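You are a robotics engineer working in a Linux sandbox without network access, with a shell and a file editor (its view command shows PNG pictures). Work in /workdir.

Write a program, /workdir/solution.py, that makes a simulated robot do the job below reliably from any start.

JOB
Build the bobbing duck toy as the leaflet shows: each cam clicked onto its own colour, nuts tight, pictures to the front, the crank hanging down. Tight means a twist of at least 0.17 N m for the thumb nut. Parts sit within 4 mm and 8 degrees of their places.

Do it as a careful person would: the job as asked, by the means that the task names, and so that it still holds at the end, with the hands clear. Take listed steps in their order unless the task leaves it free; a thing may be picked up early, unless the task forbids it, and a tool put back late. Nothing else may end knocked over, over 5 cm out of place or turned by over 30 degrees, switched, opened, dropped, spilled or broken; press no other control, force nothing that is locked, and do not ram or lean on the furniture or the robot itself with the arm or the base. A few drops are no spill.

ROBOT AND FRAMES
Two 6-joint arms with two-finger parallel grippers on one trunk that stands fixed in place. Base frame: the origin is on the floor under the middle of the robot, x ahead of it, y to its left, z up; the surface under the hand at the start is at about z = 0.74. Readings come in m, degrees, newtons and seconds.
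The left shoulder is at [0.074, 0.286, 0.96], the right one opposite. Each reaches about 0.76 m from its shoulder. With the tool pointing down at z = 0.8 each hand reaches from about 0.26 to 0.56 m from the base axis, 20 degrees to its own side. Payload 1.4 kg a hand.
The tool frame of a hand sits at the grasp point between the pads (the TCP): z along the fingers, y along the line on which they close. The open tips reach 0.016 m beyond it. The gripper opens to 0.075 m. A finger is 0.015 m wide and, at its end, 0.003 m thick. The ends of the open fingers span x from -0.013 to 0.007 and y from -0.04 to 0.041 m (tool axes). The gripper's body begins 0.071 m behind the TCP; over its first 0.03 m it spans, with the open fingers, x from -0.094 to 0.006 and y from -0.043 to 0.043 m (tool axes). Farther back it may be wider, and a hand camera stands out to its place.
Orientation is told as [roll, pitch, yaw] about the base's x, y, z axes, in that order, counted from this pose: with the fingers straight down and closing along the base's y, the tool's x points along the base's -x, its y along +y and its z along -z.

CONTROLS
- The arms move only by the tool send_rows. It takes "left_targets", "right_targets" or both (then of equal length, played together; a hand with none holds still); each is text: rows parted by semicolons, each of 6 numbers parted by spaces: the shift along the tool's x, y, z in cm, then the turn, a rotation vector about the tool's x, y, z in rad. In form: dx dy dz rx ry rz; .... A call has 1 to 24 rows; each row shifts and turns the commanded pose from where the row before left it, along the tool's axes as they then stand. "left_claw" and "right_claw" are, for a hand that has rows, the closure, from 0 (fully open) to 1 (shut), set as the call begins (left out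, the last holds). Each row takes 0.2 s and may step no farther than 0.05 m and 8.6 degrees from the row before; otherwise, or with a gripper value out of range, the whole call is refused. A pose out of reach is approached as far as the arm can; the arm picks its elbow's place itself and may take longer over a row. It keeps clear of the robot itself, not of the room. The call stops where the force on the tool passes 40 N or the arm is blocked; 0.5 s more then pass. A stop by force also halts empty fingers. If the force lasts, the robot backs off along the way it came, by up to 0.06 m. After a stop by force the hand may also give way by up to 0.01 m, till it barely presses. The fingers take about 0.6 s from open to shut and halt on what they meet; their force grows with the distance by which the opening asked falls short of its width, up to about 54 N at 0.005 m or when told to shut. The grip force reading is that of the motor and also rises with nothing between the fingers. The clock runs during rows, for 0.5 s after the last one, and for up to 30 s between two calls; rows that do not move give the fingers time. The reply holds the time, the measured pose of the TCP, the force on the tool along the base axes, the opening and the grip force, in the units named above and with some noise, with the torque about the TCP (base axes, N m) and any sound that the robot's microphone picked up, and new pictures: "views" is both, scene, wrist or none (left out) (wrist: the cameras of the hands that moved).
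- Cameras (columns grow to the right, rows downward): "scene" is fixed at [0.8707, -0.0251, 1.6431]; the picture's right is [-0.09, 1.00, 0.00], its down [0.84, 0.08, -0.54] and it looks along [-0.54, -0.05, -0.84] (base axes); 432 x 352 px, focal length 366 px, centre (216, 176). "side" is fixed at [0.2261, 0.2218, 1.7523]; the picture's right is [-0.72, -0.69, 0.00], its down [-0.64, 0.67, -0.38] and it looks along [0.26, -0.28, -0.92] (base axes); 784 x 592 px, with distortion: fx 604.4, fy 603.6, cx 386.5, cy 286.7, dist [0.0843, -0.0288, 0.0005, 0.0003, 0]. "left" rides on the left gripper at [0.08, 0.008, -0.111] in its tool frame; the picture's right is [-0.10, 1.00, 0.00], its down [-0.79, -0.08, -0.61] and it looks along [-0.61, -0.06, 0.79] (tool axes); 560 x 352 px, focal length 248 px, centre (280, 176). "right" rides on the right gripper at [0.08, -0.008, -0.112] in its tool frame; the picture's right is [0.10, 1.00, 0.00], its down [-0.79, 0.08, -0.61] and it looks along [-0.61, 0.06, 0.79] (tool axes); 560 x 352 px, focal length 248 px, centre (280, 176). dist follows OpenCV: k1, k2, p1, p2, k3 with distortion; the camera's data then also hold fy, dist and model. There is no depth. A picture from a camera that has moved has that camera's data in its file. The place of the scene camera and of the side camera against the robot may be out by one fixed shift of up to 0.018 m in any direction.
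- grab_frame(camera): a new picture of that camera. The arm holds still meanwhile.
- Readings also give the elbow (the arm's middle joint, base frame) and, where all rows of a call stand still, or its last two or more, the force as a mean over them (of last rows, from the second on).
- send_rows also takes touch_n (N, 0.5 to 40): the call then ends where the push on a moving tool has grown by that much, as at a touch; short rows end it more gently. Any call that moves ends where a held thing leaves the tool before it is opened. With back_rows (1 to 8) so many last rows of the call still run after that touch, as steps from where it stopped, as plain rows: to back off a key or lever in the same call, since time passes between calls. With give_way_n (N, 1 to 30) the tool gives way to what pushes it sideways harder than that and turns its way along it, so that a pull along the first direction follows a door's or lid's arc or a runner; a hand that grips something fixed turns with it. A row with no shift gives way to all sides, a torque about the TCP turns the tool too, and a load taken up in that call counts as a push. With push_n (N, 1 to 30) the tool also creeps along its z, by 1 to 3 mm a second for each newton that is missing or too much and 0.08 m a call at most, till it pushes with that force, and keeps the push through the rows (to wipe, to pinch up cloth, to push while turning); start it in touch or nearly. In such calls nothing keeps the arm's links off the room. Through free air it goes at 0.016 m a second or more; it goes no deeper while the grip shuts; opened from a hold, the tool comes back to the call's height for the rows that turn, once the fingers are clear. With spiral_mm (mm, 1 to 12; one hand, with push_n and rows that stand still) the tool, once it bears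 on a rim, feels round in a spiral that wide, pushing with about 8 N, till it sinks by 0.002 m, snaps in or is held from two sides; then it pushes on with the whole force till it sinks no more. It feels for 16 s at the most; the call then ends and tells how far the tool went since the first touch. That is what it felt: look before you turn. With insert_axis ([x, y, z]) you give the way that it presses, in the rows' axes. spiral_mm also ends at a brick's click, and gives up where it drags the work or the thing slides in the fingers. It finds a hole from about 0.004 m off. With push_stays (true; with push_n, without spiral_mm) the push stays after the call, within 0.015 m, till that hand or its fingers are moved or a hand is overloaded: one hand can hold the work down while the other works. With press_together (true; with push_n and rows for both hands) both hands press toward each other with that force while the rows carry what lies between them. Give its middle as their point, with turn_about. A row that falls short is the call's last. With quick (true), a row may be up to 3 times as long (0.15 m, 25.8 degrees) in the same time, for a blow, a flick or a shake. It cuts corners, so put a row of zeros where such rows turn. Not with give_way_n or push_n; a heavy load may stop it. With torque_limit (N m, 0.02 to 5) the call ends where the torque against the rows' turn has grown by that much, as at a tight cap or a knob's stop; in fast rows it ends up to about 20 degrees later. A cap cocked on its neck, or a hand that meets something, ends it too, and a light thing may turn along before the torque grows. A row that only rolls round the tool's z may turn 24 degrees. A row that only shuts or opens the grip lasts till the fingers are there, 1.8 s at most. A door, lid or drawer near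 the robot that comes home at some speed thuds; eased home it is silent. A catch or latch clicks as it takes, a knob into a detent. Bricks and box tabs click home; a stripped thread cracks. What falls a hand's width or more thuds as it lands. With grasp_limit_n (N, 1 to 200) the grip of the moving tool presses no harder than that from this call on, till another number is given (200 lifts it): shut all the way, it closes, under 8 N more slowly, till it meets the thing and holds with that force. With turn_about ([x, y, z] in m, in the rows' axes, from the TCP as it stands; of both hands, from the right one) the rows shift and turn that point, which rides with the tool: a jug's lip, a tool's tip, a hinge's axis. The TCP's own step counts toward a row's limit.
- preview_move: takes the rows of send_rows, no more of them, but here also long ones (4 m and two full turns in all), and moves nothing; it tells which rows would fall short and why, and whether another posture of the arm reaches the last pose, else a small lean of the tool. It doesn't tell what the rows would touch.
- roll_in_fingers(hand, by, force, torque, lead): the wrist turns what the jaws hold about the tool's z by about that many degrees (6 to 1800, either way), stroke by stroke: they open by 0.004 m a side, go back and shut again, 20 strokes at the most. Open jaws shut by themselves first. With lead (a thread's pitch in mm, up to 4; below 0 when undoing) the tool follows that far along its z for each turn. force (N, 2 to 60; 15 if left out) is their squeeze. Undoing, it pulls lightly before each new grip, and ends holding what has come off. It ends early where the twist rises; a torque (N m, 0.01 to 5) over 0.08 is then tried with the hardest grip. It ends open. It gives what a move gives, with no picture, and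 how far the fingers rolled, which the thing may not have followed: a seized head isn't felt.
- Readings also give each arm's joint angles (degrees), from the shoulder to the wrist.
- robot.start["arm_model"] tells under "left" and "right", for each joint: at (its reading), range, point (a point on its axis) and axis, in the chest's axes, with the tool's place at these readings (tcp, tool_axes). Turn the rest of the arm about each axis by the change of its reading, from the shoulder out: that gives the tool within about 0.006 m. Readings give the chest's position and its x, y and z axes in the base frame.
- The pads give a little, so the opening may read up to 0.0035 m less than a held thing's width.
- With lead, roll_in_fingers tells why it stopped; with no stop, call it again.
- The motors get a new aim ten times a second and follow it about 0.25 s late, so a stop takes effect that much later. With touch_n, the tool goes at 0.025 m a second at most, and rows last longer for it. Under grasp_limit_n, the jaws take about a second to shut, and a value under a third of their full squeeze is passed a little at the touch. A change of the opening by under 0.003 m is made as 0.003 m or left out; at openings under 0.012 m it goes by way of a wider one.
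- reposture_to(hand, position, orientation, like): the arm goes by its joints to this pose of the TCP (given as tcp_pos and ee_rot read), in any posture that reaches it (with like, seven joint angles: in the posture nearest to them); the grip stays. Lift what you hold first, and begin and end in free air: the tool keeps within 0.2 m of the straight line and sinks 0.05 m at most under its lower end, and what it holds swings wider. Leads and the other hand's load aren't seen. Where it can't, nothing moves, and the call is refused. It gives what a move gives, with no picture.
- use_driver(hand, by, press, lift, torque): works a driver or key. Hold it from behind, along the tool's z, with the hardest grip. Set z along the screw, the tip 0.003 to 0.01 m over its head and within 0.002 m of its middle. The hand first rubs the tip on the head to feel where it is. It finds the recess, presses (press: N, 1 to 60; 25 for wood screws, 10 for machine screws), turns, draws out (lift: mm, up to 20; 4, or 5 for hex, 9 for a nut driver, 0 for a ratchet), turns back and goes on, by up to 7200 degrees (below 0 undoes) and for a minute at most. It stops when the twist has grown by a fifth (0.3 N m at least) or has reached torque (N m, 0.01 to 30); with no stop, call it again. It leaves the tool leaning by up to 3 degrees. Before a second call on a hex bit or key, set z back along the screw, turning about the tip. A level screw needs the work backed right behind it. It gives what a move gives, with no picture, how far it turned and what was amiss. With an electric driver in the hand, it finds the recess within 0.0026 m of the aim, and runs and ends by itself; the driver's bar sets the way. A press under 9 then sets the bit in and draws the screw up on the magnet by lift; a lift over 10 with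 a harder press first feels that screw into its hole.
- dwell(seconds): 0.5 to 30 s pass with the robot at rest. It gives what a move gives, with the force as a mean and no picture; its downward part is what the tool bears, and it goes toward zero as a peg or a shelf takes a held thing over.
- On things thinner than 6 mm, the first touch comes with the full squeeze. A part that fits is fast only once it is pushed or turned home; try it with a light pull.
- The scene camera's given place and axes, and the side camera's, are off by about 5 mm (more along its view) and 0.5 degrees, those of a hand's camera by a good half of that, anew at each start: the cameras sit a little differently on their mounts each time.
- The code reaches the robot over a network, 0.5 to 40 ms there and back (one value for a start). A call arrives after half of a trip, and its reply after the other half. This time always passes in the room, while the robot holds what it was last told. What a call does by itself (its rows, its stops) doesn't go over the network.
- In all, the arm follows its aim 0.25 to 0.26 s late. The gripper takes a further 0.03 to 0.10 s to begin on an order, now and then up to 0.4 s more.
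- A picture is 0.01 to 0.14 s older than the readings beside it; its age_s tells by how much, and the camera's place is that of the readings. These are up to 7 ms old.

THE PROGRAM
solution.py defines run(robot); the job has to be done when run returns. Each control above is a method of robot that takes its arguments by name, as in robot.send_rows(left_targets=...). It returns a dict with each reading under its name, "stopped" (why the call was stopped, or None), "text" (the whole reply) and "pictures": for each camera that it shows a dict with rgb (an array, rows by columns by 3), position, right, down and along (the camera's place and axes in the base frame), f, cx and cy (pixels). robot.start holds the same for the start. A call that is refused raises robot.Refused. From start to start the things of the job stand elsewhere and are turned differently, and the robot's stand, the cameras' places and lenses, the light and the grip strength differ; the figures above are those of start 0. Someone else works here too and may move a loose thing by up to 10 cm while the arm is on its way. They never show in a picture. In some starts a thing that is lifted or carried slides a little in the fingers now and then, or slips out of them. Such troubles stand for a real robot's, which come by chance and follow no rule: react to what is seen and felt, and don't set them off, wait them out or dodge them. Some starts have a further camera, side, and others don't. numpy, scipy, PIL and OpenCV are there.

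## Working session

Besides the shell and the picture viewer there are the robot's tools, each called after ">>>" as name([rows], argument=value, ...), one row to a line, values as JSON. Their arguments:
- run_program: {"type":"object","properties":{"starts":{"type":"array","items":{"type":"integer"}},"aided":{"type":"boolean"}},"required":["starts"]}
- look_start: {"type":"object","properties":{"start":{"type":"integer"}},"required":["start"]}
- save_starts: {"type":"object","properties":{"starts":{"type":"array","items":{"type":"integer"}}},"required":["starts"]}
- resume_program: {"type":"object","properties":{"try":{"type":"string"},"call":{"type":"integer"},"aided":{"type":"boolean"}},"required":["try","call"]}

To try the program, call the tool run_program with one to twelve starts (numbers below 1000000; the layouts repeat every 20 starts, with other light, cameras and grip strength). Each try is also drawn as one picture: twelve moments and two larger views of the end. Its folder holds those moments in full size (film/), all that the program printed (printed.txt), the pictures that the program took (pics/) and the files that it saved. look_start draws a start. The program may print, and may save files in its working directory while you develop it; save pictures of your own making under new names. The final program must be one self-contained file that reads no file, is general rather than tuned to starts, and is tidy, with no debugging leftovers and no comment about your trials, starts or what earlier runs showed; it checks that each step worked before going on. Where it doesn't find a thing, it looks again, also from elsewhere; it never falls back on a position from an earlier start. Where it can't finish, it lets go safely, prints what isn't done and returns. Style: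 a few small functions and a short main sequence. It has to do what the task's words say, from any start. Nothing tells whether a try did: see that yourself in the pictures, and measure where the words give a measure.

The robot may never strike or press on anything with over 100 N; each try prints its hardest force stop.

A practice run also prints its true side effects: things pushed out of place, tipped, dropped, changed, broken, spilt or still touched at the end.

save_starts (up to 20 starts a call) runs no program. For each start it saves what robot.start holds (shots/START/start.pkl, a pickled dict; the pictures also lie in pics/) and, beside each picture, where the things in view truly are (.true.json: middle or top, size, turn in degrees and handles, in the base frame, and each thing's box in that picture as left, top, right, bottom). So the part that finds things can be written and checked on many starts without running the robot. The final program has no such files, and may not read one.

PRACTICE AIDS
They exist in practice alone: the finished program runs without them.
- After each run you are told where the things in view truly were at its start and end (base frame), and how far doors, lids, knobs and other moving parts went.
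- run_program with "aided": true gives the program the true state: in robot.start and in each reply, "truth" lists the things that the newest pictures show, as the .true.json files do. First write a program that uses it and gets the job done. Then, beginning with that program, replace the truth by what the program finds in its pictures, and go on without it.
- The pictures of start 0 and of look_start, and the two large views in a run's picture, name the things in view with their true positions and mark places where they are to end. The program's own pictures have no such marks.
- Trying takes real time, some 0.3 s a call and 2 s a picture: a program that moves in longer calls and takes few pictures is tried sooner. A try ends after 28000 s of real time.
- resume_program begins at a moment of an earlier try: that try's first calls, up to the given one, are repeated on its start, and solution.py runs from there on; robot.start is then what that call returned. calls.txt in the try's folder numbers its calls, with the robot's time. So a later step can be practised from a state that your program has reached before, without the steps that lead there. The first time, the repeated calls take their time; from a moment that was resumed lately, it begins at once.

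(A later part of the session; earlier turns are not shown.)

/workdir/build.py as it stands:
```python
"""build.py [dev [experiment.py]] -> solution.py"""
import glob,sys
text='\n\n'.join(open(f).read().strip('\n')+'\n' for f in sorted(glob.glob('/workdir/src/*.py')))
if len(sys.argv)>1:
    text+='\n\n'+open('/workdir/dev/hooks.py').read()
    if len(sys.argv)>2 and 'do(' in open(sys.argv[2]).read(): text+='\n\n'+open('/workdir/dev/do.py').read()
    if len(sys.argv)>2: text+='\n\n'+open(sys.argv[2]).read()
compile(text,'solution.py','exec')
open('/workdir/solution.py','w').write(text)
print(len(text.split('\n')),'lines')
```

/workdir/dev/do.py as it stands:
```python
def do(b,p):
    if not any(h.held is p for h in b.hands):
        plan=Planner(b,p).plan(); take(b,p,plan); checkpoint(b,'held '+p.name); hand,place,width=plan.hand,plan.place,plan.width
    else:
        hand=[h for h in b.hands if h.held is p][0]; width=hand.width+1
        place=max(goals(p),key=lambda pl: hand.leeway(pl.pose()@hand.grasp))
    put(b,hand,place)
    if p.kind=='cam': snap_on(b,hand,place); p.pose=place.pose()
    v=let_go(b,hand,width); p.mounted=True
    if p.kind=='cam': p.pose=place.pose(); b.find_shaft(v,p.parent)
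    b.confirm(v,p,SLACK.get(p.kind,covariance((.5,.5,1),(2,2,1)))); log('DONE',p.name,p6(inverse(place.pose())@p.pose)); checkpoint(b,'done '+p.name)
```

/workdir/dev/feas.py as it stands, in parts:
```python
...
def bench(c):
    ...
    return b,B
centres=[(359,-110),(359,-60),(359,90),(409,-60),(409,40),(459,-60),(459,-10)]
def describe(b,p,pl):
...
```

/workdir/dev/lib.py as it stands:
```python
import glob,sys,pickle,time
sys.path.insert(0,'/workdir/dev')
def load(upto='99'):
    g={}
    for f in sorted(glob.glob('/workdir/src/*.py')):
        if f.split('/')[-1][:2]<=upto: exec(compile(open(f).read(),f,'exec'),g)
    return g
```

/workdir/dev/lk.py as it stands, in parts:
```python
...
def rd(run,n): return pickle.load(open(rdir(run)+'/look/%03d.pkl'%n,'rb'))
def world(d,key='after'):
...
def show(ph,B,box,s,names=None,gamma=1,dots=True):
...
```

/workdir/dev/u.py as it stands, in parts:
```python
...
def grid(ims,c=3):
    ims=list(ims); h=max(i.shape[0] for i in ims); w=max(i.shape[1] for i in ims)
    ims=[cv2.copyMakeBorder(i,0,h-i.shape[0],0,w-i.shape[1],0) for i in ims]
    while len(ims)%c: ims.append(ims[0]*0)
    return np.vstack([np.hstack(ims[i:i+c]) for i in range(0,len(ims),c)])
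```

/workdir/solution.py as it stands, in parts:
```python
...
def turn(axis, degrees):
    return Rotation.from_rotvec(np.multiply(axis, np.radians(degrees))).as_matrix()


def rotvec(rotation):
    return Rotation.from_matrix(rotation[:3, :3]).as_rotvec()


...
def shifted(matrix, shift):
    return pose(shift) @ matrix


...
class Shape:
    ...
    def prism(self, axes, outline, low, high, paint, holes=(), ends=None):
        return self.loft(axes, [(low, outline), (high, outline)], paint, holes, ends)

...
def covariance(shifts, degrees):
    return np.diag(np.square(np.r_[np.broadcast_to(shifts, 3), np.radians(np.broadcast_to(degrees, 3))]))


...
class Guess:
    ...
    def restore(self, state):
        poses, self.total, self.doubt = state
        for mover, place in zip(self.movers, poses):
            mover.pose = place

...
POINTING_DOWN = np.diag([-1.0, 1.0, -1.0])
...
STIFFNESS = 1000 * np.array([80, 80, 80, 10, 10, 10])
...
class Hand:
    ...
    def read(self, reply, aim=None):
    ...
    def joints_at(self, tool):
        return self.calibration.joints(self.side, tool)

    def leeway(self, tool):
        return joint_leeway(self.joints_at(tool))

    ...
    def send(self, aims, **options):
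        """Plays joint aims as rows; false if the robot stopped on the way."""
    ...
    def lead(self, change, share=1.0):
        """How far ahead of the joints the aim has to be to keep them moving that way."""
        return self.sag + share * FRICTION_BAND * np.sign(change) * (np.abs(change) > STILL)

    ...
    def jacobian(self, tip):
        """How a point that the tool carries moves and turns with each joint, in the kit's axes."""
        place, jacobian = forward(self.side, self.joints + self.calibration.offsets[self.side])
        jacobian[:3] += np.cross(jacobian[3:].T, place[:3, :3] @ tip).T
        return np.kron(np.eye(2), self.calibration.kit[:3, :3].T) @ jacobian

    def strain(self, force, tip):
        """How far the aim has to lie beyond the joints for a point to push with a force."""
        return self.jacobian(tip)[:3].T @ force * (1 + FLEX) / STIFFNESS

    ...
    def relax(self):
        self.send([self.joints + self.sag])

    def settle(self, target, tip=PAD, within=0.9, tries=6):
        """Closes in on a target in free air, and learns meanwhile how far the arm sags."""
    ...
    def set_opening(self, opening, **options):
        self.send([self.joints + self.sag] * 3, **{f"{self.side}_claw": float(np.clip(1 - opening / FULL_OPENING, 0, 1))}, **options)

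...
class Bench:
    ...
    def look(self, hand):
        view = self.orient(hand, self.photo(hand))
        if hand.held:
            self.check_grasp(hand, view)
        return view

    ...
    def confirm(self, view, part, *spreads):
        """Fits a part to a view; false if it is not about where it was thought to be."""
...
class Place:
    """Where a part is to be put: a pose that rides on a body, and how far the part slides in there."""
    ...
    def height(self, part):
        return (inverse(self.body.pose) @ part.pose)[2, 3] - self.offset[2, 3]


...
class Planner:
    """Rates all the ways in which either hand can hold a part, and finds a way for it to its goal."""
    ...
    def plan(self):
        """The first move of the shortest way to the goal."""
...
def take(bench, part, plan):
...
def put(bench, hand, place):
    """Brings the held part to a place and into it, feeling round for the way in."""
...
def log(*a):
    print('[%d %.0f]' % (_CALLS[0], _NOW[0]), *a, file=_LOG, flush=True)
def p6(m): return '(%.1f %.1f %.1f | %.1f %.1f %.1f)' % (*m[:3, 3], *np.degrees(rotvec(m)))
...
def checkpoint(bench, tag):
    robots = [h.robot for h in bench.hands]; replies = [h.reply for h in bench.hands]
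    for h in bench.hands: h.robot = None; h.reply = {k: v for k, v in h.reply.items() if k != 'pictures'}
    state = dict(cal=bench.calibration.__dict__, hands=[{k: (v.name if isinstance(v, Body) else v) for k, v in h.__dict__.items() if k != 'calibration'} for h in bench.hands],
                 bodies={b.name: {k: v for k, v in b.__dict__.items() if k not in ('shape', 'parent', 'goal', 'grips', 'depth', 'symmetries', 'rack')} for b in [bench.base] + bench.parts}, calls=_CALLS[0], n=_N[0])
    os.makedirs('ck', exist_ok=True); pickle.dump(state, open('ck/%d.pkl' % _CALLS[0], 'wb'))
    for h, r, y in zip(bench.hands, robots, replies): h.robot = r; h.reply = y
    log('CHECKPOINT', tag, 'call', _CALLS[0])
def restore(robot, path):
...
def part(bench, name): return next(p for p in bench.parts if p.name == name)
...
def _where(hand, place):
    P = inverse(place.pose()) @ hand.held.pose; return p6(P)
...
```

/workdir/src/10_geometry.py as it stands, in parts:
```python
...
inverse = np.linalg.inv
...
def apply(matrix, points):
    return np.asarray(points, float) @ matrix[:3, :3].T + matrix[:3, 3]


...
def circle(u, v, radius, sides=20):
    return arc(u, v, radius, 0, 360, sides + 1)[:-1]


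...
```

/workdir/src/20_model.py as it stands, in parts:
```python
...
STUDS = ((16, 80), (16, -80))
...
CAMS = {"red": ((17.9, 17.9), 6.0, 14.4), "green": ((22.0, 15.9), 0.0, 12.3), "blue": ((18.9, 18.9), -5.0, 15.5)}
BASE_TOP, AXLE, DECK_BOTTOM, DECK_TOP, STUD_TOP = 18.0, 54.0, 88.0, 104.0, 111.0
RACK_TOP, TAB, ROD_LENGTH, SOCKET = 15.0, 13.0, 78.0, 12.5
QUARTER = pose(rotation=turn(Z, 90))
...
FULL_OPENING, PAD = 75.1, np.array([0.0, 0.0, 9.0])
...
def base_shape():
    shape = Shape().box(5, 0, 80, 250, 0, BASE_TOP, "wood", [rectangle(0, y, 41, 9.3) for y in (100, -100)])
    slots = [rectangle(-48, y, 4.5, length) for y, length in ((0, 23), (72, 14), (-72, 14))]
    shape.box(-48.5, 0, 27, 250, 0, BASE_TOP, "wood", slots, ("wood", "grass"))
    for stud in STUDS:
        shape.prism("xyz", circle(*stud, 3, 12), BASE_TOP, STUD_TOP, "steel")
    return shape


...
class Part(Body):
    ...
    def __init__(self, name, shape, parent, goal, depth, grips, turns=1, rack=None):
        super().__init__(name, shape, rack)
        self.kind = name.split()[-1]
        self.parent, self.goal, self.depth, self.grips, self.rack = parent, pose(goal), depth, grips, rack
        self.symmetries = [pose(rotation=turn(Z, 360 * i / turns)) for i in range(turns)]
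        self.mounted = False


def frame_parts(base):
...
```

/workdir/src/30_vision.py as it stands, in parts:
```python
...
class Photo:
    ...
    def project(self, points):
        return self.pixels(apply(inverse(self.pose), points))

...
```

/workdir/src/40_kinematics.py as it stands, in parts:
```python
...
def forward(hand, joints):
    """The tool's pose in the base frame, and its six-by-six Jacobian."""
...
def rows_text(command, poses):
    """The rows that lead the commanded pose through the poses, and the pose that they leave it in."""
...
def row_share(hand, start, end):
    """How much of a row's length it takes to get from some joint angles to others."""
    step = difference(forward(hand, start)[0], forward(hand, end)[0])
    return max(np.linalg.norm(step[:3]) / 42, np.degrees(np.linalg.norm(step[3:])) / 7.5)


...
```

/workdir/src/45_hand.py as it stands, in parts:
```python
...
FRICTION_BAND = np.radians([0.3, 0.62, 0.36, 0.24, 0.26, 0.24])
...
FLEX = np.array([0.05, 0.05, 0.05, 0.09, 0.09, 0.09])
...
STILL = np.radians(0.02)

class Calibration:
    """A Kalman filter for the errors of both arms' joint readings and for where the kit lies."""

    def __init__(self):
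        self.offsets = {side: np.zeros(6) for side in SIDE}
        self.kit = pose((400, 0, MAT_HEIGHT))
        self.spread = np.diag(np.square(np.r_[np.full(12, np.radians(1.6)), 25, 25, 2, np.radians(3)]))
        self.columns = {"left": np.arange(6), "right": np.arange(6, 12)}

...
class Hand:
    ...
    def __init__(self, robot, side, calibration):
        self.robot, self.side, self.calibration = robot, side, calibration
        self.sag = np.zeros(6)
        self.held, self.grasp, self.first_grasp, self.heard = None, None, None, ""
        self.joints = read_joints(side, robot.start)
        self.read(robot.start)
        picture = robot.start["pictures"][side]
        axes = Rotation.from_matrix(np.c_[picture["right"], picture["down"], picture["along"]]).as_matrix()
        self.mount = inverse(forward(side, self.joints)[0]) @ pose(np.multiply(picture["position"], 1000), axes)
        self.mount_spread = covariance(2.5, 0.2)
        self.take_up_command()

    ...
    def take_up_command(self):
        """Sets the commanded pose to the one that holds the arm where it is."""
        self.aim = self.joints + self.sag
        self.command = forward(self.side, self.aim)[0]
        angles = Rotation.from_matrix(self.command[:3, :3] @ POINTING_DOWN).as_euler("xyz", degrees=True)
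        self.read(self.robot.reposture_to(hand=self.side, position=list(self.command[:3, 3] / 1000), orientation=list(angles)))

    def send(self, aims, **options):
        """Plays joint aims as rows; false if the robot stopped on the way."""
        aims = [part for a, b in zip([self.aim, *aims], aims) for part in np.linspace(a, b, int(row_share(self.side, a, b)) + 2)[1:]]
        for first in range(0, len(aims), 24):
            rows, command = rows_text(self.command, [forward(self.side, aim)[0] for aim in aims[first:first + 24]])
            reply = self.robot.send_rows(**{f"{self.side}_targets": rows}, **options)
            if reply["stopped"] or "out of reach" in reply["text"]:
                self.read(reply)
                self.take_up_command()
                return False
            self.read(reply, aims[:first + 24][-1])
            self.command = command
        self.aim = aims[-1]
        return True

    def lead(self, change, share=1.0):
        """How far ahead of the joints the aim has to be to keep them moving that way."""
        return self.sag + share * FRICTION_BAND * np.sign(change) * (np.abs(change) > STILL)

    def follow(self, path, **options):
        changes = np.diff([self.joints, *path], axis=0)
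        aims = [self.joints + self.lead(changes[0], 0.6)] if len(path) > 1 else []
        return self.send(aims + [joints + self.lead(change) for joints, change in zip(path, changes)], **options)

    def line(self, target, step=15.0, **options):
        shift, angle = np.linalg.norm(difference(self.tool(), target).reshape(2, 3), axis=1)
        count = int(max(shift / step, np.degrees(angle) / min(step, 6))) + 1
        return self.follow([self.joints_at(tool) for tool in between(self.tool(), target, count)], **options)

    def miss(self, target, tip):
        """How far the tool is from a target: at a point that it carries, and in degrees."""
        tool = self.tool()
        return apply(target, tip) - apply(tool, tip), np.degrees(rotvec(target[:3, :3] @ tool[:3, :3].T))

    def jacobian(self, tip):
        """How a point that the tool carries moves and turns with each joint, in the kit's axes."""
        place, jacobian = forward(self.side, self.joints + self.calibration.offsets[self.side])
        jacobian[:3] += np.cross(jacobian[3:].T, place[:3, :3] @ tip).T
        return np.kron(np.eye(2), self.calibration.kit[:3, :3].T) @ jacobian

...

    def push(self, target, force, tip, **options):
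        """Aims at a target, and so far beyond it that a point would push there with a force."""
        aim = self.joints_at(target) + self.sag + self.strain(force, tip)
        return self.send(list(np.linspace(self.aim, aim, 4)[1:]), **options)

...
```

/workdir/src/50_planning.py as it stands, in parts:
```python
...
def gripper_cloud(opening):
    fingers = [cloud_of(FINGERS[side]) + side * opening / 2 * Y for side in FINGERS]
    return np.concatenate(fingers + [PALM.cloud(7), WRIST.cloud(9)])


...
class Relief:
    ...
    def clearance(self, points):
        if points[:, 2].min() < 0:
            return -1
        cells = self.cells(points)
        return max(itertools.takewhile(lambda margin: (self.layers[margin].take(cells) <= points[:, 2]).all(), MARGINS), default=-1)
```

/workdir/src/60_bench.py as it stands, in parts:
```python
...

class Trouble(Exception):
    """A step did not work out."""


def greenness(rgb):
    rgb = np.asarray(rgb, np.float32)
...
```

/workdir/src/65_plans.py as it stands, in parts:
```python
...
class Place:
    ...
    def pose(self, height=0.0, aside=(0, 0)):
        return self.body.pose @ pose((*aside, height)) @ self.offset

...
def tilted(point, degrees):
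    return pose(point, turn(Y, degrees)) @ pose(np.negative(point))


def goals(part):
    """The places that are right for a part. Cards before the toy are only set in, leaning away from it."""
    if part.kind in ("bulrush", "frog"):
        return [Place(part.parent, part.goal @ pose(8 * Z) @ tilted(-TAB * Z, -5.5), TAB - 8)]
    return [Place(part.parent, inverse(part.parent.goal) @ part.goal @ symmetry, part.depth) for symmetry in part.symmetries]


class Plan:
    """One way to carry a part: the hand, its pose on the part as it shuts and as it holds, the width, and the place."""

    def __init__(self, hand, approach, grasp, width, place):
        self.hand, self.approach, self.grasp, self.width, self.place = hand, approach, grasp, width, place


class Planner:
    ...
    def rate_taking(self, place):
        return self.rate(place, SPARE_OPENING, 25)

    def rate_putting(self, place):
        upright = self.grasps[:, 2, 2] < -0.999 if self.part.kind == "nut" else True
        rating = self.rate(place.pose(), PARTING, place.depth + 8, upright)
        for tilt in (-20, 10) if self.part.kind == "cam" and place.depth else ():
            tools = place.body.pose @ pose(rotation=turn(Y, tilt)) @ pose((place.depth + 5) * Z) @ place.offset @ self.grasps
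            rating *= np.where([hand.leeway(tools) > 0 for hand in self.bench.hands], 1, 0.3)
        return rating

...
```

View /workdir/tmp/a.png

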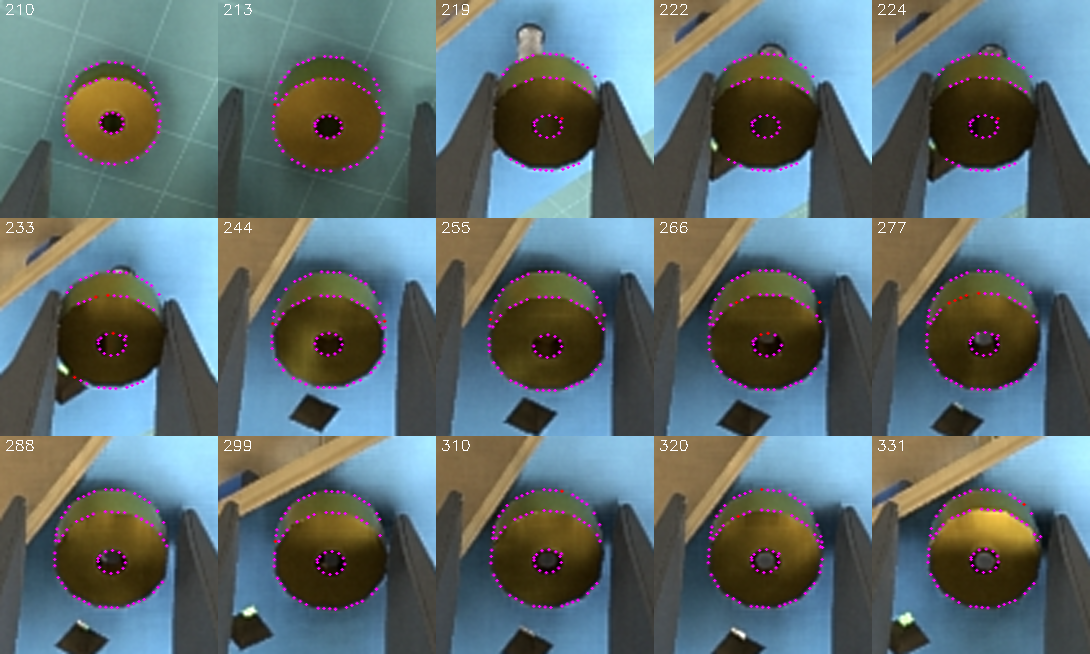

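```bash
cd /workdir/dev; cat > t11.py <<'EOF'
from lk import *
import glob
ims=[]
for run,n in ((31,12),(31,13),(31,17),(31,22),(31,42),(33,45),(31,47),(31,52)):
    d=rd(run,n); ph,B=world(d)
    for st in STUDS:
        P=apply(B['base'].pose,(*st,111)); 
        if apply(inverse(ph.pose),P)[2]<40: continue
        c=ph.project(P).astype(int)
        if not(30<c[0]<530 and 30<c[1]<320): continue
        box=np.array((c[0]-25,c[1]-25,c[0]+25,c[1]+25)); im=show(ph,B,box,4,dots=False)
        for z,col in ((104,(255,0,0)),(111,(0,0,255)),(115,(0,255,0)),(119,(255,0,255))):
            for p in ph.project(apply(B['base'].pose,[(*q,z) for q in circle(*st,3,12)])): cv2.circle(im,tuple(int(v) for v in np.round(((p+.5-box[:2])*4-.5)*8)),8,col,-1,cv2.LINE_AA,3)
        ims.append(im)
for n in (55,56,57,58,59,60):
    d=rd(28,n); ph,B=world(d)
    for k in ('right nut','left nut'):
        if apply(inverse(ph.pose),B[k].pose[:3,3])[2]<40: continue
        c=ph.project(apply(B[k].pose,(0,0,8))).astype(int)
        if 35<c[0]<525 and 35<c[1]<250: ims.append(show(ph,B,np.array((c[0]-33,c[1]-33,c[0]+33,c[1]+33)),3,dots=False,gamma=.7))
cv2.imwrite('/workdir/tmp/a.png',grid(ims,6))
EOF
python3 t11.py
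```

```text
(no output)
```

View /workdir/tmp/a.png

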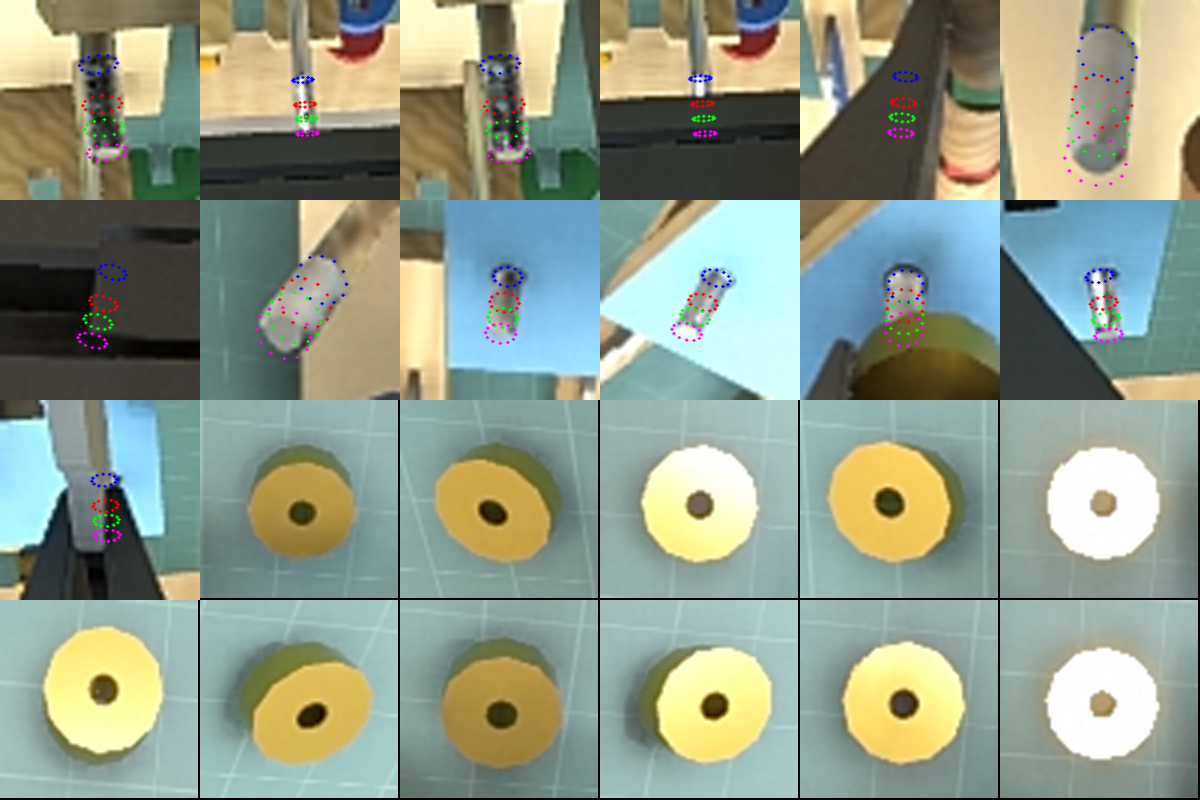

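```bash
cd /workdir && python3 - <<'EOF'
p='src/20_model.py'; s=open(p).read()
s=s.replace("18.0, 54.0, 88.0, 104.0, 111.0","18.0, 54.0, 88.0, 104.0, 118.0")
s=s.replace('''        shape.prism("xyz", circle(*stud, 3, 12), BASE_TOP, STUD_TOP, "steel")''','''        shape.prism("xyz", circle(*stud, 2.9, 12), BASE_TOP, STUD_TOP, "steel")''')
open(p,'w').write(s)
EOF
cat > exp/e16.py <<'EOF'
def yaws(hand, axis):
    tool=hand.tool()
    def ok(a): return hand.leeway(axis@pose(rotation=turn(Z,a))@inverse(axis)@tool)>0
    lo=next(a for a in range(0,-300,-5) if not ok(a-5)); hi=next(a for a in range(0,300,5) if not ok(a+5))
    return lo,hi
def twist(hand, tool, degrees, force, step=7.2, **options):
    n=int(abs(degrees)/step)+1
    path=[hand.joints_at(tool@pose((0,0,-degrees*k/n/360*(force>0)),turn(Z,-degrees*k/n))) for k in range(1,n+1)]
    now=hand.joints; aims=[]; prev=hand.joints_at(tool)
    for j in path:
        hand.joints=j; s=hand.strain(-force*Z,PAD); hand.joints=now
        aims.append(j+hand.lead(j-prev)+s); prev=j
    return hand.send(aims,**options)
def experiment(robot):
    b=restore(robot,'/workdir/runs/031_start0/ck/206.pkl'); L,R=b.hands
    p=part(b,'right nut'); plan=Planner(b,p).plan(); take(b,p,plan); h=plan.hand; home=plan.place
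    def state(t):
        st=(h.aim-h.sag-h.joints); w=np.linalg.solve(h.jacobian(PAD).T,STIFFNESS*st)
        log(t,_where(h,home),'F',h.reply['right_ft_force'],'T',h.reply['right_wrist_torque'][2],'own %.2f'%(-w[5]/1000),'w %.1f'%h.width)
    def reach(k): return h.leeway(home.pose()@pose(rotation=turn(Z,k))@h.grasp)
    k=max(k for k in range(0,270,30) if all(reach(j)>0 for j in range(0,k+1,10)))
    home.offset=home.offset@pose(rotation=turn(Z,k)); place=Place(home.body,shifted(home.offset,7*Z),7)
    put(b,h,place); state('on'); b.look(h); checkpoint(b,'on')
    def centred():
        tool=h.tool(); yaw=np.degrees(np.arctan2(tool[1,1],tool[0,1]))-90
        return pose((*home.pose()[:2,3],tool[2,3]),turn(Z,yaw)@POINTING_DOWN)
    for stroke in range(16):
        lo,hi=yaws(h,home.pose()); done=0; tool=centred()
        if stroke<8: twist(h,tool,lo,4 if stroke==0 else 1); state('twist %d'%lo)
        else:
            while done>lo+12:
                d=-20 if h.reply['right_wrist_torque'][2]<0.2 or done==0 else -3
                ok=twist(h,tool@pose(rotation=turn(Z,-done)),d,12,4); done+=d; state('twist %d'%done)
                if not ok or h.reply['right_wrist_torque'][2]>0.9 or 'crack' in h.heard or h.reply['right_wrist_torque'][2]>0.25 and done<lo+20: break
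            if h.reply['right_wrist_torque'][2]>0.25: h.relax(); state('relaxed'); stroke=99
        h.relax(); z=h.tool()[2,3]
        h.held=None; h.set_opening(40)
        lo,hi=yaws(h,home.pose()); twist(h,centred(),hi//30*30,0); v=b.look(h)
        p.pose=home.pose(home.height(p))@pose(rotation=turn(Z,np.degrees(rotvec(inverse(home.pose())@p.pose)[2]))); b.confirm(v,p,covariance((.2,.2,2),(.3,.3,10))); log('nut seen',p6(inverse(home.pose())@p.pose))
        if stroke==99: return
        tool=centred(); h.settle(shifted(tool,(apply(p.pose,(0,0,10))-apply(tool,PAD))*Z),tries=2)
        h.set_opening(0); h.held=p; h.first_grasp=h.grasp=inverse(p.pose)@h.tool()
EOF
python3 build.py dev exp/e16.py && python3 -c "import runpy; runpy.run_path('solution.py')"
```

```text
1843 lines
```

>>> resume_program(try="031_start0", call=206)

```text
start 0: the program ran to its end; ended at 688 s after 198 calls; force stops 0; side effects: none; picture: runs/034_start0/film.png
truly, at the start (base frame, m): side cheek middle [0.534, 0.26, 0.792], turned -90.0 degrees; side cheek middle [0.534, 0.16, 0.792], turned -90.0 degrees; crankshaft middle [0.529, -0.061, 0.778], turned -90.0 degrees; pond deck middle [0.274, -0.06, 0.757], turned -90.0 degrees; push rod middle [0.534, -0.27, 0.789], turned -90.0 degrees; rod duck middle [0.374, -0.259, 0.765], turned -90.0 degrees; push rod middle [0.534, -0.33, 0.789], turned -90.0 degrees; rod duck middle [0.368, -0.314, 0.765], turned 160.0 degrees; push rod middle [0.534, -0.39, 0.789], turned -90.0 degrees; rod duck middle [0.374, -0.403, 0.765], turned -90.0 degrees; teal wave crest middle [0.399, 0.23, 0.767], turned -90.0 degrees; blue wave crest middle [0.464, 0.23, 0.772], turned -90.0 degrees; bulrush middle [0.329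, 0.275, 0.793], turned -90.0 degrees; bulrush middle [0.329, 0.145, 0.793], turned -90.0 degrees; card frog middle [0.329, 0.21, 0.774], turned -90.0 degrees; red cam middle [0.459, -0.395, 0.765], turned -90.0 degrees
truly, at the end (base frame, m): side cheek middle [0.489, 0.027, 0.795], turned 157.0 degrees; side cheek middle [0.411, -0.156, 0.795], turned 157.0 degrees; crankshaft middle [0.444, -0.078, 0.792], turned -113.0 degrees; pond deck middle [0.45, -0.065, 0.845], turned -113.0 degrees; push rod middle [0.534, -0.27, 0.789], turned -90.0 degrees; rod duck middle [0.374, -0.259, 0.765], turned -90.0 degrees; push rod middle [0.534, -0.33, 0.789], turned -90.0 degrees; rod duck middle [0.368, -0.314, 0.765], turned 160.0 degrees; push rod middle [0.534, -0.39, 0.789], turned -90.0 degrees; rod duck middle [0.374, -0.403, 0.765], turned -90.0 degrees; teal wave crest middle [0.399, 0.23, 0.767], turned -90.0 degrees; blue wave crest middle [0.464, 0.23, 0.772], turned -90.0 degrees; bulrush middle [0.329, 0.275, 0.793], turned -90.0 degrees; bulrush middle [0.329, 0.145, 0.793], turned -90.0 degrees; card frog middle [0.329, 0.21, 0.774], turned -90.0 degrees; red cam middle [0.468, -0.023, 0.811], turned 67.0 degrees
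py", line 1263, in orient
    raise Trouble(f"the {hand.side} camera does not make out the kit")
<run_path>.Trouble: the right camera does not make out the kit
```

```bash
cd /workdir && grep -v "  fit\|search\|CHECKPOINT held" runs/034_start0/log.txt | grep -v "LOOK.*[0-9]  *$" | cut -c1-150 | sed 's/  */ /g; s/LOOK.*base/base/' | head -110
```

```text
[206 0] take right nut right w25 lean 0 leeway 27
[210 358] base(-0.6 0.0 -0.0 | 0.0 -0.0 -0.0) 
[216 366] take -> width 23.2/23.2 grasp off (-0.4 0.0 0.8 | -0.0 -0.2 -0.0)
[219 377] base(0.9 0.1 0.0 | 0.0 0.0 0.0) 
[226 383] slide_in [0. 0.] from (-0.1 0.2 9.5 | 0.0 0.0 -0.0)
[229 387] press 4 ((0, 0, 0),) (0.3 -0.1 -1.1 | 0.0 0.3 -0.0) -> (0.6 -0.3 -1.2 | -0.1 0.2 0.0) [1.0, 0.7, 2.6]
[229 387] slide_in -> True (0.6 -0.3 -1.2 | -0.1 0.2 0.0)
[229 387] on (0.6 -0.3 5.8 | -0.1 0.2 0.0) F [1.0, 0.7, 2.6] T -0.04 own 0.01 w 23.2
[230 388] CHECKPOINT on call 230
[232 396] twist -230 (-0.1 -3.0 3.6 | 0.4 1.2 130.9) F [2.6, 1.3, 1.9] T 0.05 own 0.33 w 23.2
[237 406] nut seen (0.1 -0.2 5.3 | 0.1 -0.2 128.2)
[242 416] twist -210 (0.1 -2.8 3.5 | 0.0 0.1 -81.0) F [6.1, 1.5, -0.5] T 0.09 own 0.35 w 23.2
[247 426] base(0.6 -0.1 0.0 | -0.0 0.0 -0.0) 
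[247 426] nut seen (0.1 -0.2 4.7 | 0.1 0.2 -80.1)
[252 436] twist -210 (0.8 -2.3 2.8 | -0.0 -0.1 70.8) F [0.5, -0.4, 0.2] T 0.07 own 0.42 w 23.2
[257 446] base(0.6 0.0 0.0 | -0.0 0.0 0.2) 
[257 446] nut seen (0.1 -0.1 4.1 | 0.1 -0.0 70.2)
[261 456] twist -215 (0.5 -1.7 2.4 | -0.3 -0.1 -144.2) F [1.2, 0.4, -0.2] T 0.04 own 0.38 w 23.2
[266 467] nut seen (0.0 0.0 2.0 | -0.0 -0.0 -144.4)
[271 478] twist -240 (-1.6 -3.5 0.3 | -0.1 0.4 -23.5) F [3.6, 1.4, -0.3] T 0.08 own 0.41 w 23.2
[276 488] base(0.9 -0.0 0.0 | -0.0 0.0 0.0) 
[276 488] nut seen (0.1 -0.2 2.8 | 0.1 0.1 -24.7)
[280 497] twist -210 (-0.7 -0.9 1.1 | 0.3 0.0 126.2) F [3.1, 0.4, -0.1] T 0.08 own 0.50 w 23.2
[285 507] base(0.8 -0.1 0.0 | -0.0 0.0 0.3) 
[285 507] nut seen (0.1 -0.1 2.2 | 0.1 -0.2 126.0)
[288 516] twist -210 (0.7 -2.5 0.2 | -0.1 0.3 -83.3) F [3.7, 0.6, 1.0] T 0.07 own 0.25 w 23.2
[293 526] nut seen (0.2 -0.1 1.7 | 0.1 0.2 -84.3)
[297 536] twist -210 (-0.5 -2.5 -0.1 | -0.1 0.1 66.3) F [5.9, 1.6, 0.7] T 0.06 own 0.35 w 23.2
[302 546] nut seen (0.1 -0.1 0.9 | 0.1 -0.1 68.6)
[306 551] twist -20 (0.3 -0.6 0.3 | 0.2 -0.1 49.1) F [-2.2, -0.8, 9.9] T 0.05 own 0.50 w 23.2
[307 552] twist -40 (0.7 -0.5 0.0 | 0.2 -0.3 29.1) F [-4.5, -1.0, 10.7] T 0.06 own 0.35 w 23.2
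[308 554] twist -60 (1.3 -0.3 -0.2 | 0.2 -0.4 9.0) F [-3.0, 0.2, 11.9] T 0.06 own 0.27 w 23.2
[309 556] twist -80 (1.4 -0.6 -0.2 | 0.3 -0.3 -10.7) F [-2.7, -0.7, 12.6] T 0.07 own 0.28 w 23.2
[310 558] twist -100 (1.7 -0.2 -0.3 | 0.5 -0.3 -30.9) F [3.0, 2.9, 11.4] T 0.08 own 0.18 w 23.2
[311 560] twist -120 (1.8 0.0 -1.0 | 0.7 -0.4 -50.7) F [2.6, 1.8, 10.6] T 0.04 own 0.38 w 23.2
[312 561] twist -140 (1.7 -0.1 -1.4 | 0.7 -0.2 -71.0) F [2.3, 1.9, 10.1] T 0.07 own 0.37 w 23.2
[313 563] twist -160 (1.3 -0.2 -1.6 | 0.7 0.1 -90.6) F [-0.6, 1.8, 9.8] T 0.06 own 0.47 w 23.2
[314 565] twist -180 (1.0 -0.1 -1.8 | 0.5 0.2 -110.8) F [2.7, 2.5, 10.7] T 0.07 own 0.41 w 23.2
[315 566] twist -200 (1.0 -0.3 -2.1 | 0.3 0.2 -130.7) F [3.0, 1.9, 10.1] T 0.03 own 0.34 w 23.2
[320 576] nut seen (0.1 -0.1 -0.0 | -0.0 0.2 -129.7)
[323 581] twist -20 (0.5 -1.0 -0.6 | 0.2 -0.1 -149.2) F [-2.3, -1.8, 10.3] T 0.05 own 0.53 w 23.2
[324 582] twist -40 (1.3 -0.9 -0.7 | 1.0 -0.2 -169.4) F [-4.4, -0.8, 10.5] T 0.03 own 0.15 w 23.2
[325 584] twist -60 (1.8 -1.4 -0.8 | -0.7 -0.0 171.0) F [-3.8, -0.6, 11.8] T 0.03 own 0.43 w 23.2
[326 586] twist -80 (2.2 -1.7 -0.8 | -0.9 -0.2 150.9) F [-0.9, 1.0, 12.2] T 0.04 own 0.25 w 23.2
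[327 588] twist -100 (2.4 -1.9 -1.2 | -0.9 -0.3 130.8) F [-1.1, -1.5, 11.5] T 0.06 own 0.15 w 23.2
[328 590] twist -120 (2.3 -1.7 -1.5 | -0.6 -0.3 111.2) F [-0.2, 1.2, 10.3] T 0.05 own 0.29 w 23.2
[329 591] twist -140 (2.4 -1.7 -2.0 | -0.4 -0.3 91.0) F [4.1, 2.1, 10.7] T 0.04 own 0.32 w 23.2
[330 593] twist -160 (1.8 -2.0 -2.3 | -0.3 -0.2 71.3) F [2.2, 2.5, 10.1] T 0.03 own 0.53 w 23.2
[331 595] twist -180 (1.5 -2.0 -2.6 | -0.2 -0.2 51.1) F [2.9, 2.4, 10.4] T 0.04 own 0.50 w 23.2
[332 596] twist -200 (1.2 -2.4 -3.0 | 0.1 -0.1 31.0) F [0.9, 1.3, 9.9] T 0.07 own 0.30 w 23.2
[333 598] twist -220 (0.9 -2.1 -3.2 | -0.1 0.0 11.5) F [2.7, 0.5, 11.0] T 0.11 own 0.47 w 23.2
[338 608] nut seen (0.1 -0.1 -0.2 | 0.1 0.0 10.7)
[341 613] twist -20 (0.4 0.0 -0.7 | 0.2 -0.1 -8.0) F [-2.0, -0.1, 11.0] T 0.14 own 0.73 w 23.2
[342 614] twist -40 (1.1 0.0 -1.0 | 0.4 -0.6 -26.9) F [-3.2, -1.5, 10.4] T 0.32 own 0.61 w 23.2
[343 615] twist -43 (1.2 -0.1 -1.0 | 0.5 -0.6 -29.4) F [-2.2, -2.0, 10.6] T 0.37 own 0.77 w 23.2
[344 616] twist -46 (1.3 -0.1 -1.0 | 0.7 -0.6 -32.3) F [-2.6, -1.7, 10.7] T 0.43 own 0.76 w 23.2
[345 617] twist -49 (1.2 -0.2 -1.0 | 0.7 -0.5 -34.9) F [-3.3, -2.2, 10.5] T 0.44 own 0.86 w 23.2
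[346 617] twist -52 (1.3 -0.2 -1.1 | 0.8 -0.7 -37.5) F [-4.4, -1.8, 10.4] T 0.42 own 0.82 w 23.5
[347 618] twist -55 (1.3 -0.3 -1.0 | 0.9 -0.6 -40.2) F [-1.0, -1.1, 11.6] T 0.46 own 0.91 w 23.5
[348 619] twist -58 (1.4 -0.2 -1.2 | 1.0 -0.7 -43.0) F [-3.6, -0.3, 11.2] T 0.52 own 0.88 w 23.5
[349 620] twist -61 (1.2 -0.2 -1.5 | 1.0 -0.5 -46.4) F [-2.2, -1.7, 10.9] T 0.47 own 0.86 w 23.5
[350 620] twist -64 (1.3 0.0 -1.8 | 0.9 -0.5 -49.9) F [-3.3, -0.7, 10.6] T 0.4 own 0.74 w 23.8
[351 621] twist -67 (1.4 -0.1 -2.0 | 1.0 -0.5 -53.7) F [-4.4, -1.9, 9.6] T 0.31 own 0.55 w 23.8
[352 622] twist -70 (1.4 -0.3 -2.4 | 0.9 -0.6 -57.2) F [-6.0, -2.6, 10.6] T 0.28 own 0.44 w 23.8
[353 623] twist -73 (1.1 -0.2 -2.5 | 0.8 -0.3 -60.4) F [-0.7, 0.5, 10.8] T 0.17 own 0.49 w 23.5
[354 624] twist -93 (-0.1 -0.3 -4.1 | 0.5 -0.2 -78.4) F [-2.3, 0.7, 10.6] T 0.49 own 0.71 w 23.5
[355 625] twist -96 (-0.1 -0.2 -4.3 | 0.6 -0.1 -81.8) F [0.7, 0.3, 9.5] T 0.42 own 0.61 w 23.8
[356 626] twist -99 (-0.1 0.0 -4.6 | 0.4 0.0 -85.2) F [2.9, 2.2, 11.4] T 0.35 own 0.56 w 23.8
[357 627] twist -102 (-0.0 -0.1 -4.8 | 0.6 0.2 -88.7) F [-2.6, 0.0, 8.0] T 0.3 own 0.49 w 23.8
[358 627] twist -105 (-0.2 0.1 -4.9 | 0.6 0.2 -92.5) F [-1.1, 0.5, 7.9] T 0.21 own 0.40 w 23.5
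[359 628] twist -108 (-0.5 0.5 -5.3 | 0.4 0.5 -96.2) F [1.7, 2.0, 10.6] T 0.1 own 0.23 w 23.5
[360 630] twist -128 (0.1 0.8 -5.7 | 0.6 0.3 -116.4) F [0.0, 1.1, 9.0] T 0.09 own 0.35 w 23.5
[361 632] twist -148 (0.7 1.0 -5.7 | 0.7 0.3 -136.5) F [3.0, 2.9, 10.1] T 0.13 own 0.43 w 23.2
[362 633] twist -168 (0.9 1.2 -6.1 | 0.7 0.6 -156.5) F [3.3, 1.4, 9.5] T 0.12 own 0.45 w 23.2
[363 635] twist -188 (1.5 1.1 -6.2 | 0.9 0.7 -176.4) F [2.9, 1.7, 8.6] T 0.11 own 0.58 w 23.2
[364 637] twist -208 (2.3 -0.1 -6.4 | -0.7 -0.4 163.6) F [4.3, 1.5, 10.0] T 0.12 own 0.42 w 23.2
[369 647] base(0.6 0.1 0.0 | -0.0 0.0 -0.2) 
[369 647] nut seen (0.2 -0.2 -0.8 | 0.1 -0.2 158.5)
[373 652] twist -20 (0.4 -1.4 -3.0 | -0.7 -0.4 140.7) F [-2.5, -1.5, 9.1] T 0.29 own 0.66 w 23.8
[374 653] twist -23 (0.6 -1.2 -3.1 | -1.0 -0.3 136.8) F [0.9, 0.8, 10.7] T 0.21 own 0.26 w 23.5
[375 653] twist -26 (0.4 -1.6 -3.4 | -0.7 -0.2 133.7) F [-2.7, -1.4, 10.0] T 0.12 own 0.41 w 23.5
[376 655] twist -46 (-4.5 -1.4 -4.0 | 0.3 0.1 116.7) F [0.2, 0.7, 9.9] T 0.56 own 0.95 w 23.5
[377 656] twist -49 (-4.3 -1.2 -4.3 | 0.4 0.2 113.3) F [-1.9, -0.5, 8.7] T 0.49 own 0.96 w 23.5
[378 657] twist -52 (-4.1 -1.3 -4.7 | 0.3 0.5 110.0) F [-2.7, -1.1, 7.7] T 0.42 own 0.95 w 23.8
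[379 657] twist -55 (-3.9 -1.2 -5.0 | -0.1 0.5 106.3) F [-3.7, -1.3, 9.6] T 0.34 own 0.63 w 23.8
[380 658] twist -58 (-4.0 -1.2 -5.0 | 0.2 0.6 102.0) F [3.3, 1.7, 11.8] T 0.14 own 0.49 w 23.8
[381 660] twist -78 (-3.8 -1.2 -5.2 | 0.1 0.4 81.9) F [3.7, 1.5, 10.9] T 0.2 own 0.32 w 23.8
[382 661] twist -81 (-3.8 -1.2 -5.5 | 0.2 0.4 79.1) F [-3.1, 0.3, 9.5] T 0.13 own 0.37 w 23.8
[383 662] twist -101 (-3.6 -0.8 -5.7 | 0.3 0.4 59.1) F [2.9, 1.8, 9.4] T 0.13 own 0.34 w 23.8
[384 664] twist -121 (-3.9 -0.3 -5.8 | 0.5 0.4 39.0) F [6.6, 2.8, 10.2] T 0.21 own 0.49 w 23.8
[385 665] twist -124 (-3.8 0.0 -6.1 | 0.6 0.3 36.1) F [2.9, 2.9, 9.7] T 0.18 own 0.53 w 23.8
[386 667] twist -144 (-3.9 4.1 -6.3 | 1.3 0.9 17.7) F [3.9, 1.4, 8.7] T 0.46 own 0.74 w 23.2
[387 668] twist -147 (-3.8 4.4 -6.4 | 1.4 0.7 16.0) F [3.8, 1.1, 10.0] T 0.59 own 1.17 w 23.5
[388 668] twist -150 (-3.8 4.3 -6.3 | 1.5 0.7 12.3) F [4.2, 1.7, 9.2] T 0.52 own 1.01 w 23.5
[389 669] twist -153 (-3.8 4.5 -6.5 | 1.6 1.0 9.2) F [3.5, 2.1, 10.6] T 0.44 own 0.87 w 23.8
[390 670] twist -156 (-3.4 4.2 -6.3 | 1.5 0.7 5.0) F [6.9, 3.4, 8.3] T 0.34 own 0.78 w 23.8
[391 671] twist -159 (-3.6 4.1 -6.5 | 1.7 0.9 1.5) F [3.7, 2.8, 10.8] T 0.28 own 0.53 w 23.8
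[392 671] twist -162 (-3.4 4.5 -6.7 | 1.6 0.6 -1.8) F [3.0, 1.0, 10.1] T 0.18 own 0.70 w 23.5
[393 673] twist -182 (-0.5 5.0 -6.7 | 1.7 0.8 -19.7) F [3.5, 0.6, 8.9] T 0.48 own 0.99 w 23.2
[394 674] twist -185 (0.1 5.2 -6.8 | 1.7 0.5 -23.2) F [0.6, 1.1, 7.6] T 0.46 own 0.99 w 23.2
[395 675] twist -188 (1.7 5.2 -6.8 | 1.8 0.6 -25.9) F [-0.7, -1.0, 6.8] T 0.66 own 0.87 w 23.2
[396 676] twist -191 (1.2 5.4 -6.5 | 1.9 0.6 -28.6) F [3.6, -0.5, 9.1] T 0.6 own 1.03 w 23.5
[397 676] twist -194 (1.7 5.1 -6.6 | 1.9 0.1 -32.2) F [3.3, -0.6, 8.4] T 0.53 own 1.14 w 23.8
[398 677] twist -197 (1.6 4.9 -6.5 | 1.8 0.2 -35.4) F [5.7, 0.9, 9.4] T 0.41 own 1.06 w 23.8
[399 678] relaxed (1.8 4.7 -6.5 | 1.8 0.2 -35.3) F [-0.7, 0.8, -0.9] T -0.07 own 0.02 w 23.8
[404 688] LOOK 59 BAD
[404 688] Traceback (most recent call last):
 File "solution.py", line 1773, in run
 try: (globals().get('experiment') or _main)(_Robot(robot))
 ~~~~~~~~~~~~~~~~~~~~~~~~~~~~~~~~~~~~~~^^^^^^^^^^^^^^^
```

```bash
cd /workdir
python3 - <<'EOF'
def sub(p,a,b,n=1):
    s=open(p).read(); assert s.count(a)>=1,(p,a); open(p,'w').write(s.replace(a,b))
# ---- hand
p='src/45_hand.py'
sub(p,'''class Calibration:''','''class Trouble(Exception):
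    """A step did not work out."""


class Calibration:''')
sub('src/60_bench.py','''class Trouble(Exception):
    """A step did not work out."""


''','')
sub(p,'''        self.held, self.grasp, self.first_grasp, self.heard = None, None, None, ""
''','''        self.held, self.grasp, self.first_grasp, self.held_width = None, None, None, 0.0
        self.heard, self.twist = "", 0.0
''')
s=open(p).read()
old=s[s.index('    def send('):s.index('    def line(')]
new='''    def send(self, aims, **options):
        """Plays joint aims as rows; false if the robot stopped on the way."""
        length = 3 if options.get("quick") else 1
        aims = [part for a, b in zip([self.aim, *aims], aims)
                for part in np.linspace(a, b, int(row_share(self.side, a, b) / length) + 2)[1:]]
        for first in range(0, len(aims), 24):
            rows, command = rows_text(self.command, [forward(self.side, aim)[0] for aim in aims[first:first + 24]])
            reply = self.robot.send_rows(**{f"{self.side}_targets": rows}, **options)
            self.twist = reply[f"{self.side}_wrist_torque"][2]
            if reply["stopped"] or "out of reach" in reply["text"]:
                self.read(reply)
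                self.take_up_command()
                self.check_hold()
                return False
            self.aim, self.command = aims[:first + 24][-1], command
            self.read(reply, self.aim)
            self.check_hold()
        return True

    def check_hold(self):
        if self.held and self.width < 0.25 * self.held_width:
            part, self.held = self.held, None
            part.lose()
            raise Trouble(f"the {part.name} slipped out of the fingers")

    def lead(self, change, share=1.0):
        """How far ahead of the joints the aim has to be to keep them moving that way."""
        return self.sag + share * FRICTION_BAND * np.sign(change) * (np.abs(change) > STILL)

    def follow(self, path, weight=0.0, **options):
        """Moves through joint angles, bearing down with some newtons."""
        changes = np.diff([self.joints, *path], axis=0)
        aims = [(self.joints, self.lead(changes[0], 0.6))] if len(path) > 1 else []
        aims += [(joints, self.lead(change)) for joints, change in zip(path, changes)]
        return self.send([joints + lead + self.strain(joints, -weight * Z, PAD) for joints, lead in aims], **options)

'''
s=s.replace(old,new)
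old=s[s.index('    def jacobian('):s.index('    def push(')]
new='''    def strain(self, joints, force, tip):
        """How far the aim has to lie beyond the joints for a point to push with a force."""
        place, jacobian = forward(self.side, joints + self.calibration.offsets[self.side])
        slopes = jacobian[:3] + np.cross(jacobian[3:].T, place[:3, :3] @ tip).T
        return slopes.T @ self.calibration.kit[:3, :3] @ force * (1 + FLEX) / STIFFNESS

'''
s=s.replace(old,new).replace("self.sag + self.strain(force, tip)","self.sag + self.strain(self.joints, force, tip)")
open(p,'w').write(s)
# ---- model
p='src/20_model.py'
sub(p,'''        self.mounted = False

''','''        self.mounted, self.last_seen = False, None

    def lose(self):
        self.last_seen, self.pose, self.mounted = self.pose[:3, 3], None, False

    def homes(self):
        """The poses that are right for the part, on what it sits on."""
        return [inverse(self.parent.goal) @ self.goal @ symmetry for symmetry in self.symmetries]

''')
sub(p,"RACK_TOP, TAB, ROD_LENGTH, SOCKET = 15.0, 13.0, 78.0, 12.5","RACK_TOP, TAB, ROD_LENGTH, SOCKET, THREAD = 15.0, 13.0, 78.0, 12.5, 6.0")
# ---- plans
p='src/65_plans.py'
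s=open(p).read()
old=s[s.index('def goals('):s.index('class Plan:')]
new='''def goals(part):
    """Where a part is let go: cards before the toy are only set in, leaning away from it, and nuts on their thread."""
    if part.kind in ("bulrush", "frog"):
        return [Place(part.parent, part.goal @ pose(height * Z) @ tilted(-TAB * Z, -lean), TAB - height)
                for height, lean in ((7, 4), (8, 6), (9, 8))]
    short = THREAD * (part.kind == "nut")
    return [Place(part.parent, shifted(home, short * Z), part.depth - short) for home in part.homes()]


'''
s=s.replace(old,new)
open(p,'w').write(s)
EOF
cd dev && sed -i 's/^centres=/centres=/' feas.py && cat > t12.py <<'EOF'
from feas import *
for c in centres:
    b,B=bench(c)
    for p in b.parts[:-3]: p.pose=p.goal; p.mounted=True
    out=[]
    for p in b.parts[-3:]:
        P=Planner(b,p); st=P.rate_taking(p.pose); o=''
        for pl in goals(p):
            r=np.minimum(st,P.rate_putting(pl)); h,i=np.unravel_index(r.argmax(),r.shape); t=pl.pose()@P.grasps[i]
            o+=' %s%4.1f c%d l%2.0f g%d'%('lr'[h],r.max(),P.surroundings.clearance(apply(t,gripper_cloud(9))),np.degrees(np.arccos(-t[2,2])),i//36)
        out.append(o); p.pose=p.goal; p.mounted=True
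    print(c,' |'.join(out[1:]))
EOF
python3 t12.py
```

```text
(359, -110)  l35.3 c7 l 4 g0 l35.1 c10 l 6 g0 l35.0 c14 l 8 g0 | l21.6 c1 l11 g5 l28.8 c1 l12 g0 l32.7 c5 l13 g4
(359, -60)  l35.3 c7 l 4 g0 l35.1 c10 l 6 g0 l35.0 c14 l 8 g0 | l22.0 c1 l 4 g5 l30.6 c2 l 6 g0 l33.0 c5 l 8 g4
(359, 90)  l34.9 c5 l11 g0 l34.8 c10 l12 g0 l34.7 c14 l13 g0 | l22.0 c1 l 4 g5 l30.6 c2 l 6 g0 l33.0 c5 l 8 g4
(409, -60)  l35.3 c7 l 4 g0 l35.1 c10 l 6 g0 l35.0 c14 l 8 g0 | l21.6 c1 l11 g5 l30.1 c3 l 6 g4 l33.0 c5 l 8 g4
(409, 40)  l35.3 c7 l 4 g0 l35.1 c10 l 6 g0 l35.0 c14 l 8 g0 | l22.0 c1 l 4 g5 l30.6 c2 l 6 g0 l33.0 c5 l 8 g4
(459, -60)  l35.3 c7 l 4 g0 l35.1 c10 l 6 g0 l35.0 c14 l 8 g0 | l21.3 c1 l11 g5 l28.8 c1 l12 g0 l32.7 c5 l13 g4
(459, -10)  l35.3 c7 l 4 g0 l35.1 c10 l 6 g0 l35.0 c14 l 8 g0 | l22.0 c1 l 4 g5 l30.6 c2 l 6 g0 l33.0 c5 l 8 g4
```

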